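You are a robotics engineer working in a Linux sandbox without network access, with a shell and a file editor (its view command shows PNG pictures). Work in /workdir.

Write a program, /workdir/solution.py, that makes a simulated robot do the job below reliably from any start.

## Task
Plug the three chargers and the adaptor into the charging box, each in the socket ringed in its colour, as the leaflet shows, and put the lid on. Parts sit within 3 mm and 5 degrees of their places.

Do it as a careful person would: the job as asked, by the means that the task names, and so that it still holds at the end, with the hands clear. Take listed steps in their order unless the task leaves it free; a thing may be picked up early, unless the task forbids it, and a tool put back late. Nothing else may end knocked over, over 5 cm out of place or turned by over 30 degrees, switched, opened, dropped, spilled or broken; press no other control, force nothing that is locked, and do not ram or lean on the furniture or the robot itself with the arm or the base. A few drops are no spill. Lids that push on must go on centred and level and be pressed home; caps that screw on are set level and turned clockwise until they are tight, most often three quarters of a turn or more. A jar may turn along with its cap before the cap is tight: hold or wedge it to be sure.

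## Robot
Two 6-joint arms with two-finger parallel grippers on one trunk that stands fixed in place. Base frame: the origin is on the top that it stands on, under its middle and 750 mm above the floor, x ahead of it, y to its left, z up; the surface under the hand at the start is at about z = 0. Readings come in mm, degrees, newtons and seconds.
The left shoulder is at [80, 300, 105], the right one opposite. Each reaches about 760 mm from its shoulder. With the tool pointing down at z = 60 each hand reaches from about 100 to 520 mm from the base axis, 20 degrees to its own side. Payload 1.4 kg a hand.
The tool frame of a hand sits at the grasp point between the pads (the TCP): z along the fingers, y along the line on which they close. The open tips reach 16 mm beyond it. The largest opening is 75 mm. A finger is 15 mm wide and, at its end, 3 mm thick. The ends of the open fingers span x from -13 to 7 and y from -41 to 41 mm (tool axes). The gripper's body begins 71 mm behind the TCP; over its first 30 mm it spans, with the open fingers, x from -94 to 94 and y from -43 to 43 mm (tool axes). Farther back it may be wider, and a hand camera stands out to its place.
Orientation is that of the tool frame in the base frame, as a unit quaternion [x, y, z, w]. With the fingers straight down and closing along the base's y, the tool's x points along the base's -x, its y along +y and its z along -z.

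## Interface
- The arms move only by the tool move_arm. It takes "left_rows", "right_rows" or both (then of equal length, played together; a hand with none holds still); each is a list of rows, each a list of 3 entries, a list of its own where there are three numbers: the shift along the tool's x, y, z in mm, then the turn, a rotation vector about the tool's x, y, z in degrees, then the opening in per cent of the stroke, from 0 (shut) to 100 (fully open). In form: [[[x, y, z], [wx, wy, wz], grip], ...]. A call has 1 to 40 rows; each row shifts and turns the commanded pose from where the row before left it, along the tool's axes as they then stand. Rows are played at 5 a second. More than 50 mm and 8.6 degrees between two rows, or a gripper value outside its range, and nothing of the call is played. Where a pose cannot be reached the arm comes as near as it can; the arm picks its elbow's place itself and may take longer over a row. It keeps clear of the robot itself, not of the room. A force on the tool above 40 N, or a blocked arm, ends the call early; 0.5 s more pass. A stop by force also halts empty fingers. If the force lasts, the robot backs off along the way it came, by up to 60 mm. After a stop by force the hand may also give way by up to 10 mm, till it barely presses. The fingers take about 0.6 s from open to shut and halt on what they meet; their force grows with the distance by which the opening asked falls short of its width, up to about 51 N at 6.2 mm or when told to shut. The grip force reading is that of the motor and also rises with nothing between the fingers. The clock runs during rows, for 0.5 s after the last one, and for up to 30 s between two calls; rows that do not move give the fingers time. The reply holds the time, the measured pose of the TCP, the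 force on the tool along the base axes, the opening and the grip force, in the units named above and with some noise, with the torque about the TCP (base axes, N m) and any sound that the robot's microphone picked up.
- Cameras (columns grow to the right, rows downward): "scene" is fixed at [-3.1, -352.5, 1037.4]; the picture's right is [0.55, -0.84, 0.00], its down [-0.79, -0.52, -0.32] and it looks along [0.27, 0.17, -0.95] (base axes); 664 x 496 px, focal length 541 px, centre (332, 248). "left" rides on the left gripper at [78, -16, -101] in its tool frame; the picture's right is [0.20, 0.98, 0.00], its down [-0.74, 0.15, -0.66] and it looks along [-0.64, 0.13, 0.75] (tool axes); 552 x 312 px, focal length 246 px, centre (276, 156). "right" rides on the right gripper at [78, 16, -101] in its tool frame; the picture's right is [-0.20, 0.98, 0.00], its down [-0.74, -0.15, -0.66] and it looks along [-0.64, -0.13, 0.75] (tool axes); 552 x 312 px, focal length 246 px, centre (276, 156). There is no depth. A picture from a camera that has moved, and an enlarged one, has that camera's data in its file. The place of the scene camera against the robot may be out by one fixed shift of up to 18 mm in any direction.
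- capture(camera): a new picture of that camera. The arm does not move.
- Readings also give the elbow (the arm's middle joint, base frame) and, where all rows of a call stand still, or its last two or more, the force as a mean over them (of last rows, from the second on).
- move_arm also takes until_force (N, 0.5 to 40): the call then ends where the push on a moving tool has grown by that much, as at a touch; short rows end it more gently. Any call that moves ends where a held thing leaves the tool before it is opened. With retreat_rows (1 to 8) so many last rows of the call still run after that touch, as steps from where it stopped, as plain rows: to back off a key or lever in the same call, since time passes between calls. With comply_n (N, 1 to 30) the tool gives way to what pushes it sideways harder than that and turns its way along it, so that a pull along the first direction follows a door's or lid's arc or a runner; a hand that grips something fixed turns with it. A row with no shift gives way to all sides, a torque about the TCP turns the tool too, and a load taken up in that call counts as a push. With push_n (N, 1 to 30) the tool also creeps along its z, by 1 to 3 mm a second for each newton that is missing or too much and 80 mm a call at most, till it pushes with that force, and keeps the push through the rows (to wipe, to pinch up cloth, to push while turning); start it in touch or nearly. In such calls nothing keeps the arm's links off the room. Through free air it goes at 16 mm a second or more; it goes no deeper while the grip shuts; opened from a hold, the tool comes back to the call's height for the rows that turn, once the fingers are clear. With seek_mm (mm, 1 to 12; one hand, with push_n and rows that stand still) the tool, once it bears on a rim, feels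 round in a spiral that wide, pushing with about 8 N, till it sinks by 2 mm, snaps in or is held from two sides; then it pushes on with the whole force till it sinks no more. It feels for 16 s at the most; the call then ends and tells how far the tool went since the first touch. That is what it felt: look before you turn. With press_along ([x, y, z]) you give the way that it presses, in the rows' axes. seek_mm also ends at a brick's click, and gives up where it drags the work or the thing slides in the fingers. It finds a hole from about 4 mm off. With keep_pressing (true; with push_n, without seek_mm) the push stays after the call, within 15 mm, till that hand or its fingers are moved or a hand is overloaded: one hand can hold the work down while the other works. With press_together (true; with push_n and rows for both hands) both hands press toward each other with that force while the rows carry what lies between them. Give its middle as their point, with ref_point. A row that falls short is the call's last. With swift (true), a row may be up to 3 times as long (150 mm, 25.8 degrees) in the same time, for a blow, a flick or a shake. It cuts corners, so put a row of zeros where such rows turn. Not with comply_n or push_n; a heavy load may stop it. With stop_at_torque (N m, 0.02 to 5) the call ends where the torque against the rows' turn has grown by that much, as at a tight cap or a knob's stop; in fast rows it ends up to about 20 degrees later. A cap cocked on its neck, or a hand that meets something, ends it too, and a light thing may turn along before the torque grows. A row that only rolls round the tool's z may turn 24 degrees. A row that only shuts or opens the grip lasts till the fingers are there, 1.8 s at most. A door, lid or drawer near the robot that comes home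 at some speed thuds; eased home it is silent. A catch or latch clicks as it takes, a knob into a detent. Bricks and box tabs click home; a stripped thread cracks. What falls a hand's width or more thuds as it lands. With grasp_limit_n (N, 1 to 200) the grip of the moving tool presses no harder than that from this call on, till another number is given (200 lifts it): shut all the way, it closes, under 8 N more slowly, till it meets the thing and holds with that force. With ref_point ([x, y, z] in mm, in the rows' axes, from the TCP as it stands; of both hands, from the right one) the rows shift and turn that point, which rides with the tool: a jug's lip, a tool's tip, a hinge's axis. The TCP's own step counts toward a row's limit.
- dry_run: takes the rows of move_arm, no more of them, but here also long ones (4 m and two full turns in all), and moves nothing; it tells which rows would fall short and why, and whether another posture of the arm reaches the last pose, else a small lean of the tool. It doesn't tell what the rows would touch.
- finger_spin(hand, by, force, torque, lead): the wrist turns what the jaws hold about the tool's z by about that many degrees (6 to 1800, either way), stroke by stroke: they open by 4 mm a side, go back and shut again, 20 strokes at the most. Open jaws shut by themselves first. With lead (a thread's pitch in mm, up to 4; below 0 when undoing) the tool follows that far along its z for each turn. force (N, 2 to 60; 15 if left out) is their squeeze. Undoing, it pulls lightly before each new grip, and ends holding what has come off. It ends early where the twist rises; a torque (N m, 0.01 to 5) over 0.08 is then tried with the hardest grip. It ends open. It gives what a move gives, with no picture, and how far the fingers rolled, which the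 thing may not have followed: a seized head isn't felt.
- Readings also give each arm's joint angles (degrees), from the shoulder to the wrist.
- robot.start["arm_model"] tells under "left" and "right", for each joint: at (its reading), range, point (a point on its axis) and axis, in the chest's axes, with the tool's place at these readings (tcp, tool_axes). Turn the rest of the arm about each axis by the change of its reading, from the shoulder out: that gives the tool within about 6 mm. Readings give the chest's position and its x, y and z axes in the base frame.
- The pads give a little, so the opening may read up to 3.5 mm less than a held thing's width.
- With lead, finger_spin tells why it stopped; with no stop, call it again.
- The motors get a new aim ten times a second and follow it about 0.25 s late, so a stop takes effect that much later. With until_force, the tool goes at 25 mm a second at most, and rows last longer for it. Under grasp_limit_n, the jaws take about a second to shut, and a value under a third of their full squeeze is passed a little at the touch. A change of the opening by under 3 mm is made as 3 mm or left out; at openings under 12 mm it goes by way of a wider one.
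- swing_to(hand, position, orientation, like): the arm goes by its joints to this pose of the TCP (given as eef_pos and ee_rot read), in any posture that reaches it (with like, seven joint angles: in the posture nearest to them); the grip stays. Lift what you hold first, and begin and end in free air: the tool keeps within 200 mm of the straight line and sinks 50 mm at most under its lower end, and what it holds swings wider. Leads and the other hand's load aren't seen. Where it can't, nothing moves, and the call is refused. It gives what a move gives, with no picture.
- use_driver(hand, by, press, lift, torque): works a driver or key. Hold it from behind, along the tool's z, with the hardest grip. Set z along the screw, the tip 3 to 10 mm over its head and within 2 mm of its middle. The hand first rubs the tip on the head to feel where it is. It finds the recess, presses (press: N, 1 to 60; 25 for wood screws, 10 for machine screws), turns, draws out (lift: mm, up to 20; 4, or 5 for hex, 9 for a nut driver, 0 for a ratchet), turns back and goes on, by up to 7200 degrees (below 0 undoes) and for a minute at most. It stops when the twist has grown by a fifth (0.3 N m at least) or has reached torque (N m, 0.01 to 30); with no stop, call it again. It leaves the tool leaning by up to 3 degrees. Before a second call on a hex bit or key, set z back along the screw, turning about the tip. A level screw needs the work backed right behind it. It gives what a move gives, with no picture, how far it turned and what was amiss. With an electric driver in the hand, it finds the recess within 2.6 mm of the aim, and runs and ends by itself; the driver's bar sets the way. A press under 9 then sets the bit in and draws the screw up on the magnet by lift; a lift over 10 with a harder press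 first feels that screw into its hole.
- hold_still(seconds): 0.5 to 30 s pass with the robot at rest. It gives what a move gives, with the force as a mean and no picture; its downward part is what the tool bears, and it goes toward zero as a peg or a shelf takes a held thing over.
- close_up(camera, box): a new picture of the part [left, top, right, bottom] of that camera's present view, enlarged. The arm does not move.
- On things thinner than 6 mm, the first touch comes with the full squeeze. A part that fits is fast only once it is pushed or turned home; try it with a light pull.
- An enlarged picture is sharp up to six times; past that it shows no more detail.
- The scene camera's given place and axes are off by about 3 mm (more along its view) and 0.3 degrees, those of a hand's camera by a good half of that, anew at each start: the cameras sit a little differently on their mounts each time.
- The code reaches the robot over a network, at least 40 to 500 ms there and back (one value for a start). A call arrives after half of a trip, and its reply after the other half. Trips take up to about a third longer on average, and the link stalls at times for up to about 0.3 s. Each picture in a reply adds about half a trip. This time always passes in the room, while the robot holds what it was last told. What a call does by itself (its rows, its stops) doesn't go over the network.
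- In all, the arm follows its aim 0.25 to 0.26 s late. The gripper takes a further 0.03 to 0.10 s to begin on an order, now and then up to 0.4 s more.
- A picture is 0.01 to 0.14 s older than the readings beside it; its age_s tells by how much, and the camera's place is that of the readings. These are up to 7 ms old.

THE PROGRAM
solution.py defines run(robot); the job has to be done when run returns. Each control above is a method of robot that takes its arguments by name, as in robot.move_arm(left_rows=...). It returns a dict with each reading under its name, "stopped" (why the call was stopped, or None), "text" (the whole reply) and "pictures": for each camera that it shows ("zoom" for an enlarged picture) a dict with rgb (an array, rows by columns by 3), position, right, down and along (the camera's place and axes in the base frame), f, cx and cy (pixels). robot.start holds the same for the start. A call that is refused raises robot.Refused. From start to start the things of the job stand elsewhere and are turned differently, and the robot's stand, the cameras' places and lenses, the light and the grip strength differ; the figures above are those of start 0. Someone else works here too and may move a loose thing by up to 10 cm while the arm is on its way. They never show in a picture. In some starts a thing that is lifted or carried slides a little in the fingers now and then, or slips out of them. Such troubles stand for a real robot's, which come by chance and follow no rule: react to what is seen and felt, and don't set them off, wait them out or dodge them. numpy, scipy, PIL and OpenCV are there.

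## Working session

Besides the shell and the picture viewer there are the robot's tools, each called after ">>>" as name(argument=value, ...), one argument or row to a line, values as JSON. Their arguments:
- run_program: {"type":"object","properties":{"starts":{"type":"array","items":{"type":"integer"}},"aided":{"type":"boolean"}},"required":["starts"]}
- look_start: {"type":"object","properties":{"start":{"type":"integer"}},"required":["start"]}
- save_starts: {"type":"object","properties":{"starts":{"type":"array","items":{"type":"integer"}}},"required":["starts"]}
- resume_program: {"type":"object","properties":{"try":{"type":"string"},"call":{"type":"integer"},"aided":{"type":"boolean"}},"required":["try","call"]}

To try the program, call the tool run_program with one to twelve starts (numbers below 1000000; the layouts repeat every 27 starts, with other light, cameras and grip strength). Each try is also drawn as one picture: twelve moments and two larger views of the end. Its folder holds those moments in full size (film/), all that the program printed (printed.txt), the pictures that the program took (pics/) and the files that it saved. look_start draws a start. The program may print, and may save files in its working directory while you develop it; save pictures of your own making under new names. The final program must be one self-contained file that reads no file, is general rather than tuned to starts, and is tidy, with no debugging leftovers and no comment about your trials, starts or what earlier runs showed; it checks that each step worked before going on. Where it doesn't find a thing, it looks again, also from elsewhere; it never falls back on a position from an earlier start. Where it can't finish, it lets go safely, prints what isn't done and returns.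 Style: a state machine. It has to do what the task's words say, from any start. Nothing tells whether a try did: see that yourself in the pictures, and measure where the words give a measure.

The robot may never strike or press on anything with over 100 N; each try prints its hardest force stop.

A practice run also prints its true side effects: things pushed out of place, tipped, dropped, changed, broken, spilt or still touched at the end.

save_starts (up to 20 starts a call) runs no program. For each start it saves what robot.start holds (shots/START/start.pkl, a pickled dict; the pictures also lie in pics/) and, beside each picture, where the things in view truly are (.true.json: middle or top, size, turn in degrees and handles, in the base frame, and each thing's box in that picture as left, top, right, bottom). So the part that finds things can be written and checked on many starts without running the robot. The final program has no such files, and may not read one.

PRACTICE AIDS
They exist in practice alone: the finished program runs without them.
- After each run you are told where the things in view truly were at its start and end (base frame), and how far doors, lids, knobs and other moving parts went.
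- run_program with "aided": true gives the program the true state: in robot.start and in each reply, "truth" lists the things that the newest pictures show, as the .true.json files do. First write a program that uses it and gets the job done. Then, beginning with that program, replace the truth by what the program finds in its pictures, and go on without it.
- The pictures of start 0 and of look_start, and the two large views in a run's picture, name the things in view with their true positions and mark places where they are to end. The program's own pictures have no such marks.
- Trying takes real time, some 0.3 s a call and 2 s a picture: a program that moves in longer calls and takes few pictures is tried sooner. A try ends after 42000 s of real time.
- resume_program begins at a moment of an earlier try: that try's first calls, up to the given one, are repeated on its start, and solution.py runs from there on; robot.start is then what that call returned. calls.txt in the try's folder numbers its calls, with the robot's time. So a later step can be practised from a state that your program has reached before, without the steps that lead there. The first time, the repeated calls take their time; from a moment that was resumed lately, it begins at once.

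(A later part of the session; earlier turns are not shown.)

View /workdir/view/m.png

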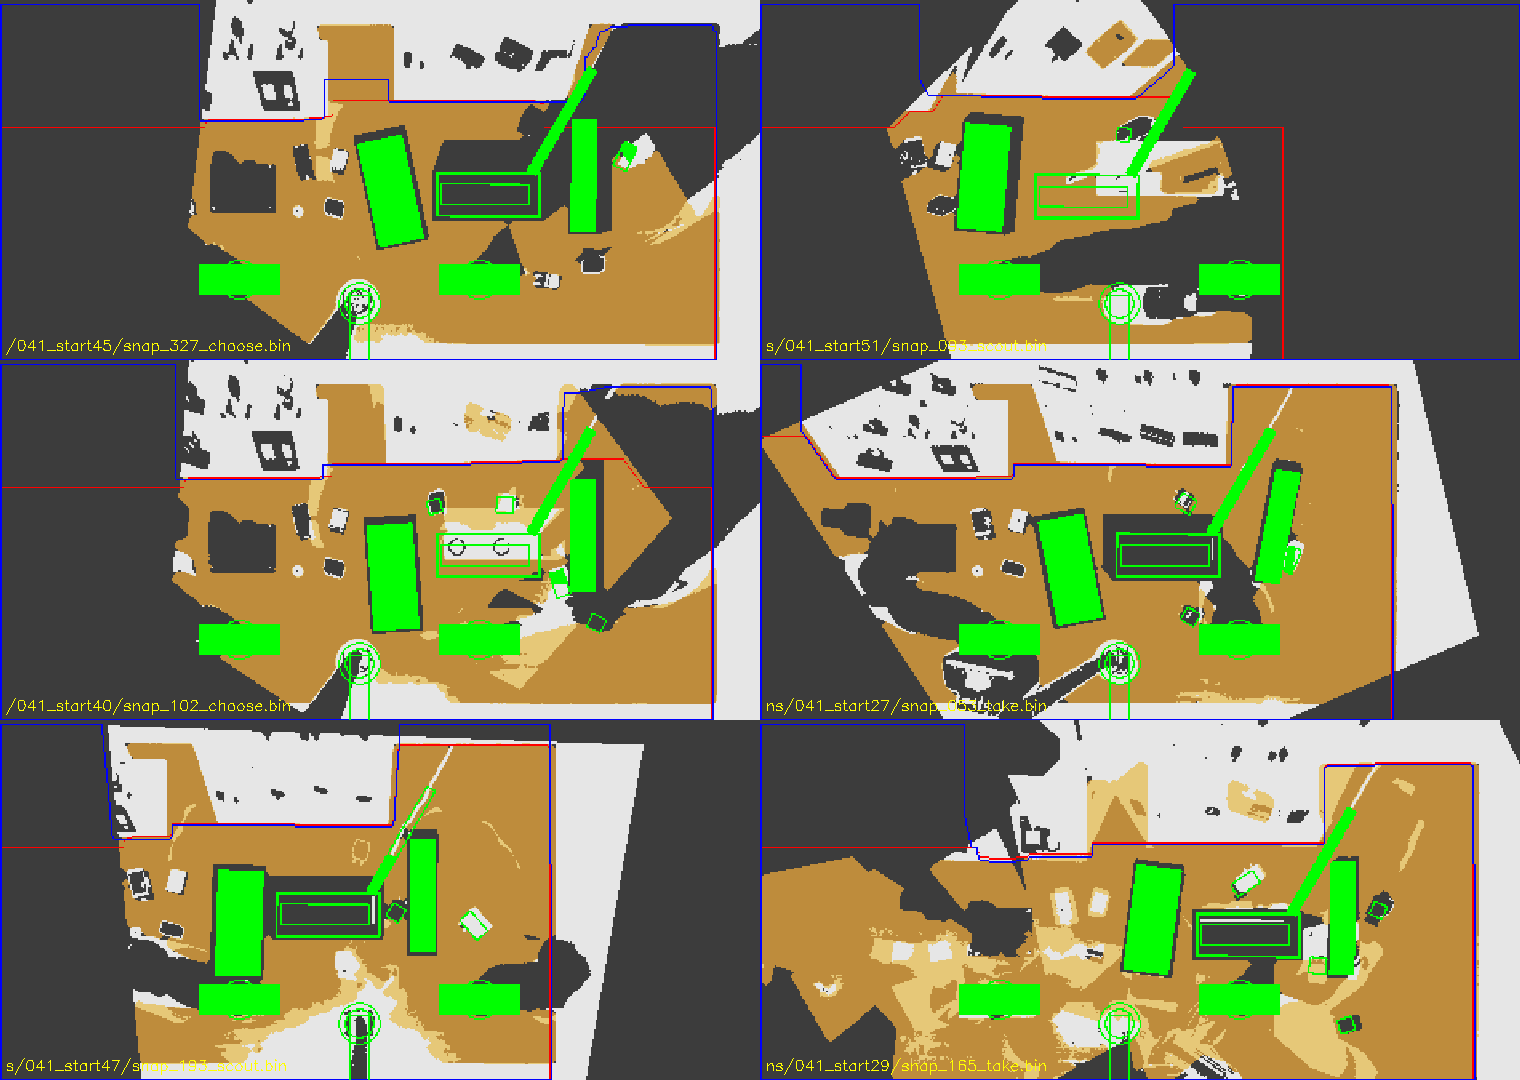

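```bash
cd /workdir && wc -l src/*.py && cat src/55_eyes.py
```

```text
   173 src/10_geometry.py
   120 src/30_kinematics.py
   101 src/35_things.py
   203 src/40_arm.py
   304 src/50_vision.py
   305 src/55_eyes.py
   369 src/60_planning.py
   657 src/70_job.py
  2232 total


# ---------------------------------------------------------------- finding things

CELL = 4.0
GRID = np.stack(np.meshgrid(np.arange(-140, 760, CELL), np.arange(-1000, 900, CELL), [0.0], indexing="ij"), -1)[:, :, 0]


def in_sight(view, height):
    """Which cells of the table a view shows well, at a height over it."""
    points = GRID + (0, 0, height)
    return view.shows(points) & (unit(view.eye - points)[..., 2] > 0.36)


def from_above(view, paint, height):
    """A paint's likeness over the table's cells, as though all lay at one height."""
    return view.sample(view.likeness(paint), view.project(GRID + (0, 0, height)))


class TableMap:
    """Where bare wood has been seen, and where it ends at the leaflets and at the wall on the right."""

    LEAFLET_SLOPE = 0.42  # mm that a leaflet leans back for each mm of height
    AHEAD, BESIDE = 400.0, BASES["right"][1] - 120  # the arms stand in at least this much free space

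    def __init__(self):
        self.bare, self.plain = np.zeros((2,) + GRID.shape[:2], bool)
        self.keep_off = 12.0  # from the wall
        self.find_ends()

    def note(self, view, solids):
        """Add what a view shows; returns the cells that it shows bare."""
        seen = in_sight(view, 0)
        for block in solids:
            seen[seen] &= ~block.hides(view.eye, GRID[seen], -8.0)
        bare = ndimage.binary_opening(seen & (from_above(view, "wood", 0) > 0.5), iterations=2)
        islands, _ = ndimage.label(bare)
        bare &= np.bincount(islands.ravel())[islands] * CELL ** 2 > 6000
        self.bare |= bare
        self.plain |= seen & (from_above(view, "plain", 0) > 0.5)
        self.find_ends()
        return bare

    def find_ends(self):
        """Find the cells within the leaflets and the wall, and how far the wood in sight reaches."""
        x, y = GRID[..., 0], GRID[..., 1]
        wood = ndimage.binary_propagation(self.bare & (x < self.AHEAD), mask=self.bare)  # not that pictured on a leaflet
        coming = [ndimage.uniform_filter1d(cells.astype(float), 25, 0, origin=-12) for cells in (self.plain, wood)]
        upright = self.plain & ~wood & (coming[0] > 0.25) & (coming[1] < 0.08) & (x > self.AHEAD)
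        feet = np.where(upright, x, x.max()).min(0)
        last_wood = np.where(wood, x, 0).max(0).clip(self.AHEAD + 40)
        feet, ends = (ndimage.minimum_filter1d(ndimage.grey_opening(ndimage.median_filter(line, 55), 45), 7)
                      for line in (feet, np.minimum(feet, last_wood)))
        self.ahead = CELL * (ndimage.distance_transform_edt(x < ends) - ndimage.distance_transform_edt(x > ends))
        rows = (x[:, 0] > 0) & (x[:, 0] < self.AHEAD)
        self.side = min(np.percentile(np.where(self.bare, y, 0)[rows].min(1), 20), self.BESIDE)
        walled = self.plain[rows][np.abs(y[rows] - self.side + 40) < 40].mean() > 0.1 and self.side < self.BESIDE
        self.within = (x < feet - 6) & (y > (self.side + 6 if walled else -np.inf))

    def room(self, points):
        """Room for an arm: a leaflet or the wall may begin wherever the wood in sight ends."""
        cells = np.nan_to_num(points[..., :2] - points[..., 2:] * (self.LEAFLET_SLOPE, 0) - GRID[0, 0, :2]) / CELL
        ahead = ndimage.map_coordinates(self.ahead, np.moveaxis(cells, -1, 0), order=1, mode="nearest")
        return np.minimum(0.92 * ahead, points[..., 1] - self.side - self.keep_off)

    def ends_unseen(self, points):
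        """Whether the wood in sight ends near some points, though nothing has been seen to stand there."""
        near = GRID[self.within & (np.linalg.norm(GRID - points.mean(0), axis=-1) < 280)]
        return bool((self.room(near) < -self.keep_off - 20).any())

    def is_bare(self, points):
        rows, columns = ((points[:, :2] - GRID[0, 0, :2]) / CELL).round().astype(int).T
        return self.bare[rows.clip(0, len(GRID) - 1), columns.clip(0, GRID.shape[1] - 1)].mean() > 0.9

    def bare_spots(self, radius):
        bare = ndimage.distance_transform_edt(ndimage.binary_closing(self.bare, iterations=2)) * CELL > radius
        return GRID[::5, ::5][bare[::5, ::5], :2]


def likely_spots(view, thing, free, count):
    """Poses from above (x, y, yaw) at which the view's colours best match the thing's."""
    small = isinstance(thing, Plug)
    rest = thing.resting("back", 0, 0, 0) if small else np.eye(4)
    parts = [(block.paint, block.corners().min(0), block.corners().max(0), 1.0)
             for block in thing.solids(rest) if block.paint]
    parts += [(paint, np.subtract(middle, outer), np.add(middle, (outer, outer, 0)), 1.5)
              for middle, _, outer, paint in thing.marks if paint in ("blue", "pink")]
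    reach = int(max(np.abs([low[:2], high[:2]]).max() for _, low, high, _ in parts) / CELL) + 9
    cells = np.moveaxis(np.mgrid[-reach:reach + 1, -reach:reach + 1], 0, -1) * CELL
    yaws = range(0, 180, 45) if small else range(0, 360 if thing.marks else 180, 5)
    matches = np.zeros((len(yaws),) + GRID.shape[:2], np.float32)
    for paint, low, high, weight in parts:
        height = high[2] * (0.7 if small else 1)
        layer = np.where(in_sight(view, height), from_above(view, paint, height), np.float32(0.05))
        for match, yaw in zip(matches, yaws):
            local = cells @ turn("z", yaw)[:2, :2]
            beyond = np.maximum(low[:2] - local, local - high[:2]).max(-1)
            inner, rim = beyond <= 0, np.abs(beyond - (25 if small else 10)) < 6
            match += weight * cv2.filter2D(layer, -1, inner / inner.sum() - rim / rim.sum())
    best = np.where(free, matches.max(0), 0)
    if small:
        wooden = in_sight(view, 0) * np.maximum(from_above(view, "wood", 0), from_above(view, "brown", 0))
        best *= np.minimum(0.3 + 1.5 * cv2.filter2D(wooden, -1, rim / rim.sum()), 1)
    peaks = np.argwhere((best == ndimage.maximum_filter(best, 11)) & (best > 0.12))
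    peaks = sorted(map(tuple, peaks), key=lambda cell: -best[cell])[:count]
    return [(*GRID[cell][:2], yaws[matches[(slice(None),) + cell].argmax()]) for cell in peaks]


class Eyes:
    """The cameras: takes views, and finds the world's things in them."""

    SURE, LIKELY, PLAUSIBLE, FAINT = 0.55, 0.46, 0.38, 0.2  # merits of a fit

    def __init__(self, link, world):
        self.link, self.world = link, world
        pictures = link.robot.start["pictures"]
        self.lenses = {name: (p["f"], (p["cx"], p["cy"]), np.array(p["rgb"].shape[1::-1])) for name, p in pictures.items()}
        self.woods = {name: wood_tone(picture["rgb"]) for name, picture in pictures.items()}
        scene = pictures["scene"]
        axes = Rotation.from_matrix(np.c_[scene["right"], scene["down"], scene["along"]])
        self.scene_pose = pose(axes.as_matrix(), scene["position"])

    def register(self):
        """Correct the scene camera's place by where it sees the arms' feet."""
        fit = Fit(self.view("scene"), make_feet(), np.eye(4), Doubt(shift(60), 10, 0.3)).scatter(3000).polish()
        if fit.merit > 0.05:
            self.scene_pose = inverse(fit.pose) @ self.scene_pose

    def camera_pose(self, camera):
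        arm = self.world.arms.get(camera)
        return arm.tool() @ arm.mount() if arm else self.scene_pose

    def view(self, camera, around=None, sharpest=3.0):
        """A new view, enlarged round some points to `sharpest` pixels a mm at the most."""
        where, (f, centre, size), box = self.camera_pose(camera), self.lenses[camera], None
        if around is not None:
            local = carry(inverse(where), around)
            pixels = (f * local[:, :2] / np.maximum(local[:, 2:], 20) + centre).clip(0, size)
            part = max((np.ptp(pixels, axis=0) / size).max(), f / abs(local[:, 2].mean()) / sharpest, 0.18)
            if part < 0.85:
                corner = ((pixels.min(0) + pixels.max(0) - part * size) / 2).clip(0, size - part * size)
                box = np.r_[corner, corner + part * size].round().astype(int).tolist()
        fingers, balls = [], []
        for arm in self.world.arms.values():
            centres, radii = arm.balls(arm.joints(), arm.width())
            balls += [(*BASES[arm.side][:2], z, 45) for z in (30, 90)]
            if arm.side == camera:
                fingers = [carry(arm.tool(), piece) for piece in finger_outlines(arm.width())]
            else:
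                balls += np.c_[centres[0], radii + 6][radii > 4].tolist()
        return View(self.link.picture(camera, box), where, self.woods[camera], fingers, balls)

    def doubt(self, camera, frame, shifts, turns):
        """Doubt about a thing in a frame of its own, with that about the camera's pose."""
        doubt = Doubt(frame, shifts, turns)
        if camera not in self.world.arms:
            return doubt.also(frame, (3, 3, 7), 0.4)
        arm = self.world.arms[camera]
        looseness = (10.0, 6.0, 3.5, 2.5, 1.8, 1.4, 1.0)[min(len(arm.sightings), 6)]
        return doubt.also(arm.tool(), 1.3 * looseness, 0.35 * looseness)

    def others(self, thing):
        """The blocks that may hide a thing."""
        blocks = [block for other in self.world.things([thing]) for block in other.solids()
                  if other.merit > self.SURE or not isinstance(other, Plug)]
        for arm in self.world.arms.values():
            if arm.held not in (None, thing):
                blocks += arm.held.solids(arm.tool() @ arm.in_hand)
        return blocks

    def grounded(self, fit):
        """A fit's pose, slid along the line of sight till the thing rests on what lies under it."""
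        thing, where, eye = fit.thing, fit.pose, fit.view.eye
        if isinstance(thing, Plug):
            seen, lowest = carry(where, thing.middle), thing.solids(where)[0].corners()[:, 2].min()
            floors = [0.0, STRIP_TOP if self.world.over_box(seen) else RAIL_TOP if where[2, 2] > 0.9 else 0.0]
            rise = min((floor - lowest for floor in floors), key=abs)
        elif where[2, 3] > BOX_HEIGHT / 2:
            return where
        else:
            seen, rise = where[:3, 3] + (0, 0, 20), -where[2, 3]
            where = standing(*where[:2, 3], heading(where), where[2, 3])
        return pose(None, (seen - eye) * rise / (seen[2] - eye[2])) @ where

    def fit(self, camera, view, thing, start, shifts, turns):
        """An unrefined fit, doubtful about level axes through the thing's middle."""
        middle = carry(start, thing.middle)
        frame = standing(*middle[:2], heading(start), middle[2])
        return Fit(view, thing, start, self.doubt(camera, frame, shifts, turns), self.others(thing))

    def plug_guesses(self, view, plug, point, faces):
        """Resting poses of a plug whose middle lies on the ray through a point."""
        ray, holder = point - view.eye, self.world.holder

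        def on_ray(height):
            return view.eye + ray * (height - view.eye[2]) / ray[2]

        floors = [0.0] + [STRIP_TOP] * self.world.over_box(on_ray(50))
        guesses = []
        for face, floor in itertools.product(faces, floors):
            spot = on_ray(carry(plug.resting(face, 0, 0, 0, floor), plug.middle)[2])
            guesses += [plug.resting(face, *spot[:2], yaw, floor) for yaw in range(0, 360, 15)]
        if len(floors) > 1:
            guesses += [shift(z=proud) @ self.world.seats(plug)[0] for proud in (0, 5, 10, 15)]
        if holder.pose is not None:
            x, y, _ = carry(inverse(holder.pose), on_ray(RAIL_TOP + plug.middle[2]))
            if abs(y) < 25 and abs(x) < 150:
                guesses += [holder.pose @ plug.resting("bottom", x, 0, yaw, RAIL_TOP)
                            for yaw in ((0,) if plug.symmetric else (0, 180))]
        return guesses

    @staticmethod
    def proof(fit):
        """What a plug's fit gains by a whole, sharp shape, or loses where it might be any plain block."""
        (weight, sharpness), (count, pins) = fit.edges(), fit.pins()
        share = weight / fit.sketch.whole
        if count <= 8:
            return min(0.0, share - 0.45) - (0.0 if fit.pose[2, 2] > 0.9 else 0.08)
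        shape = max(0.0, min(sharpness, pins + 0.1, share) - 0.78)
        return min(0.0, share - 0.45) + 0.4 * min(0.0, pins - 0.6) + shape

    def identify(self, camera, plug, point, odd_poses=False):
        """The best fit of a plug near a point, whichever way it lies."""
        view = self.view(camera, Block(point - 48, point + 48).corners(), 2.4)
        rounds = [("back",) if plug.symmetric else ("back", "front")] + [("left", "right", "top")] * odd_poses
        best = None
        for faces in rounds:
            fits = [self.fit(camera, view, plug, guess, (5, 5, 0.3), (0.5, 0.5, 6)).scatter(150)
                    for guess in self.plug_guesses(view, plug, point, faces)]
            fits = sorted(fits, key=lambda fit: -fit.merit)[:8]
            fits = [self.fit(camera, view, plug, fit.pose, (2, 2, 0.3), (0.5, 0.5, 3)).polish() for fit in fits]
            for fit in sorted(fits, key=lambda fit: -fit.merit)[:3]:
                leaning = self.fit(camera, view, plug, fit.pose, 3, (7, 7, 4)).scatter(900).polish()
                leaning.merit -= 0.05 if self.world.room_for(plug, leaning.pose) < 8 else 0.15
                fits.append(leaning)
            for fit in fits:
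                fit.merit += self.proof(fit)
            best = max(fits + [best] * bool(best), key=lambda fit: fit.merit)
            if best.merit > self.SURE:
                break
        return best

    def locate(self, camera, thing, guess, shifts, turns):
        """The fit of a big thing near a guess."""
        around = thing.corners(guess)
        view = self.view(camera, np.vstack([around + shifts * 3, around - shifts * 3]))
        return self.fit(camera, view, thing, guess, (shifts, shifts, 0.1), (0.1, 0.1, turns)).scatter(3000).polish()

    def lid_on_rim(self, camera, view):
        """The fit of a lid that has fallen onto the box, or None."""
        lid = self.world.lid
        if lid.last_pose is None or lid.last_pose[2, 3] < BOX_HEIGHT / 2:
            return None
        fit = None
        guess = standing(*lid.last_pose[:2, 3], heading(lid.last_pose), BOX_HEIGHT)
        for shifts, turns in ((15, 8), (4, 4)):
            fit = self.fit(camera, view, lid, fit.pose if fit else guess, shifts, turns).scatter(9000).polish()
        return fit if fit.merit > self.LIKELY else None

    def search(self, camera, view, thing, odd_poses=False):
        """The best fit of a thing anywhere in a view, or None."""
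        if thing is self.world.lid and (fit := self.lid_on_rim(camera, view)):
            return fit
        best = None
        free = self.world.table.within.copy()
        taken = [other.solids()[0] for other in self.world.things([thing])
                 if isinstance(other, Plug) and other.merit > self.SURE]
        for block in taken + FIXTURES[:-1]:
            free &= block.distance(GRID + (0, 0, 20)) > 5
        for place in thing.not_at:
            free &= np.linalg.norm(GRID[..., :2] - place[:2], axis=-1) > 35
        for x, y, yaw in likely_spots(view, thing, free, 6 if isinstance(thing, Plug) else 3):
            if isinstance(thing, Plug):
                fit = self.identify(camera, thing, np.array([x, y, 0.7 * thing.size[1]]), odd_poses)
                fit.merit -= np.clip((self.world.astray(thing, (x, y)) - 300) / 400, 0, 0.2)
            else:
                fit = self.locate(camera, thing, standing(x, y, yaw), 9, 2.5)
            if fit.merit > (best.merit if best else self.PLAUSIBLE):
                best = fit
            elif fit.merit > self.FAINT:
                thing.hunches.append((fit.merit, *carry(fit.pose, thing.middle)[:2]))
            if fit.merit > self.SURE:
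                break
        return best

    def track(self, camera, thing, shifts, turns, near=None):
        """The fit of a thing that should be where it was, in a view of it or of the part near a point."""
        around = thing.corners() if near is None else Block(near - 70, near + 70).corners()
        view = self.view(camera, np.vstack([around + 12, around - 12]))
        return self.fit(camera, view, thing, thing.pose, shifts, turns).scatter(900).polish()

    def held(self, arm, view, shifts, turns):
        """The fit of what an arm holds; the fingers leave it free only in their own plane."""
        doubt = Doubt(arm.tool() @ shift(z=8), (shifts, 0.7, shifts), (0.8, turns, 0.8))
        fit = Fit(view, arm.held, arm.tool() @ arm.gripped, doubt, self.others(arm.held), True)
        return fit.scatter(int(max(900, 300 * shifts))).polish()

    @staticmethod
    def sign_of_pins(fit):
        """Above 0 where a held plug's pins are at the end that its fit has them, below 0 where they are not."""
        other = Fit(fit.view, fit.thing, fit.pose @ fit.thing.end_for_end, fit.doubt, fit.others, True)
        return sum(sign * (strength - 0.4) for sign, (count, strength) in ((1, fit.pins()), (-1, other.pins()))
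                   if count > 12)
```

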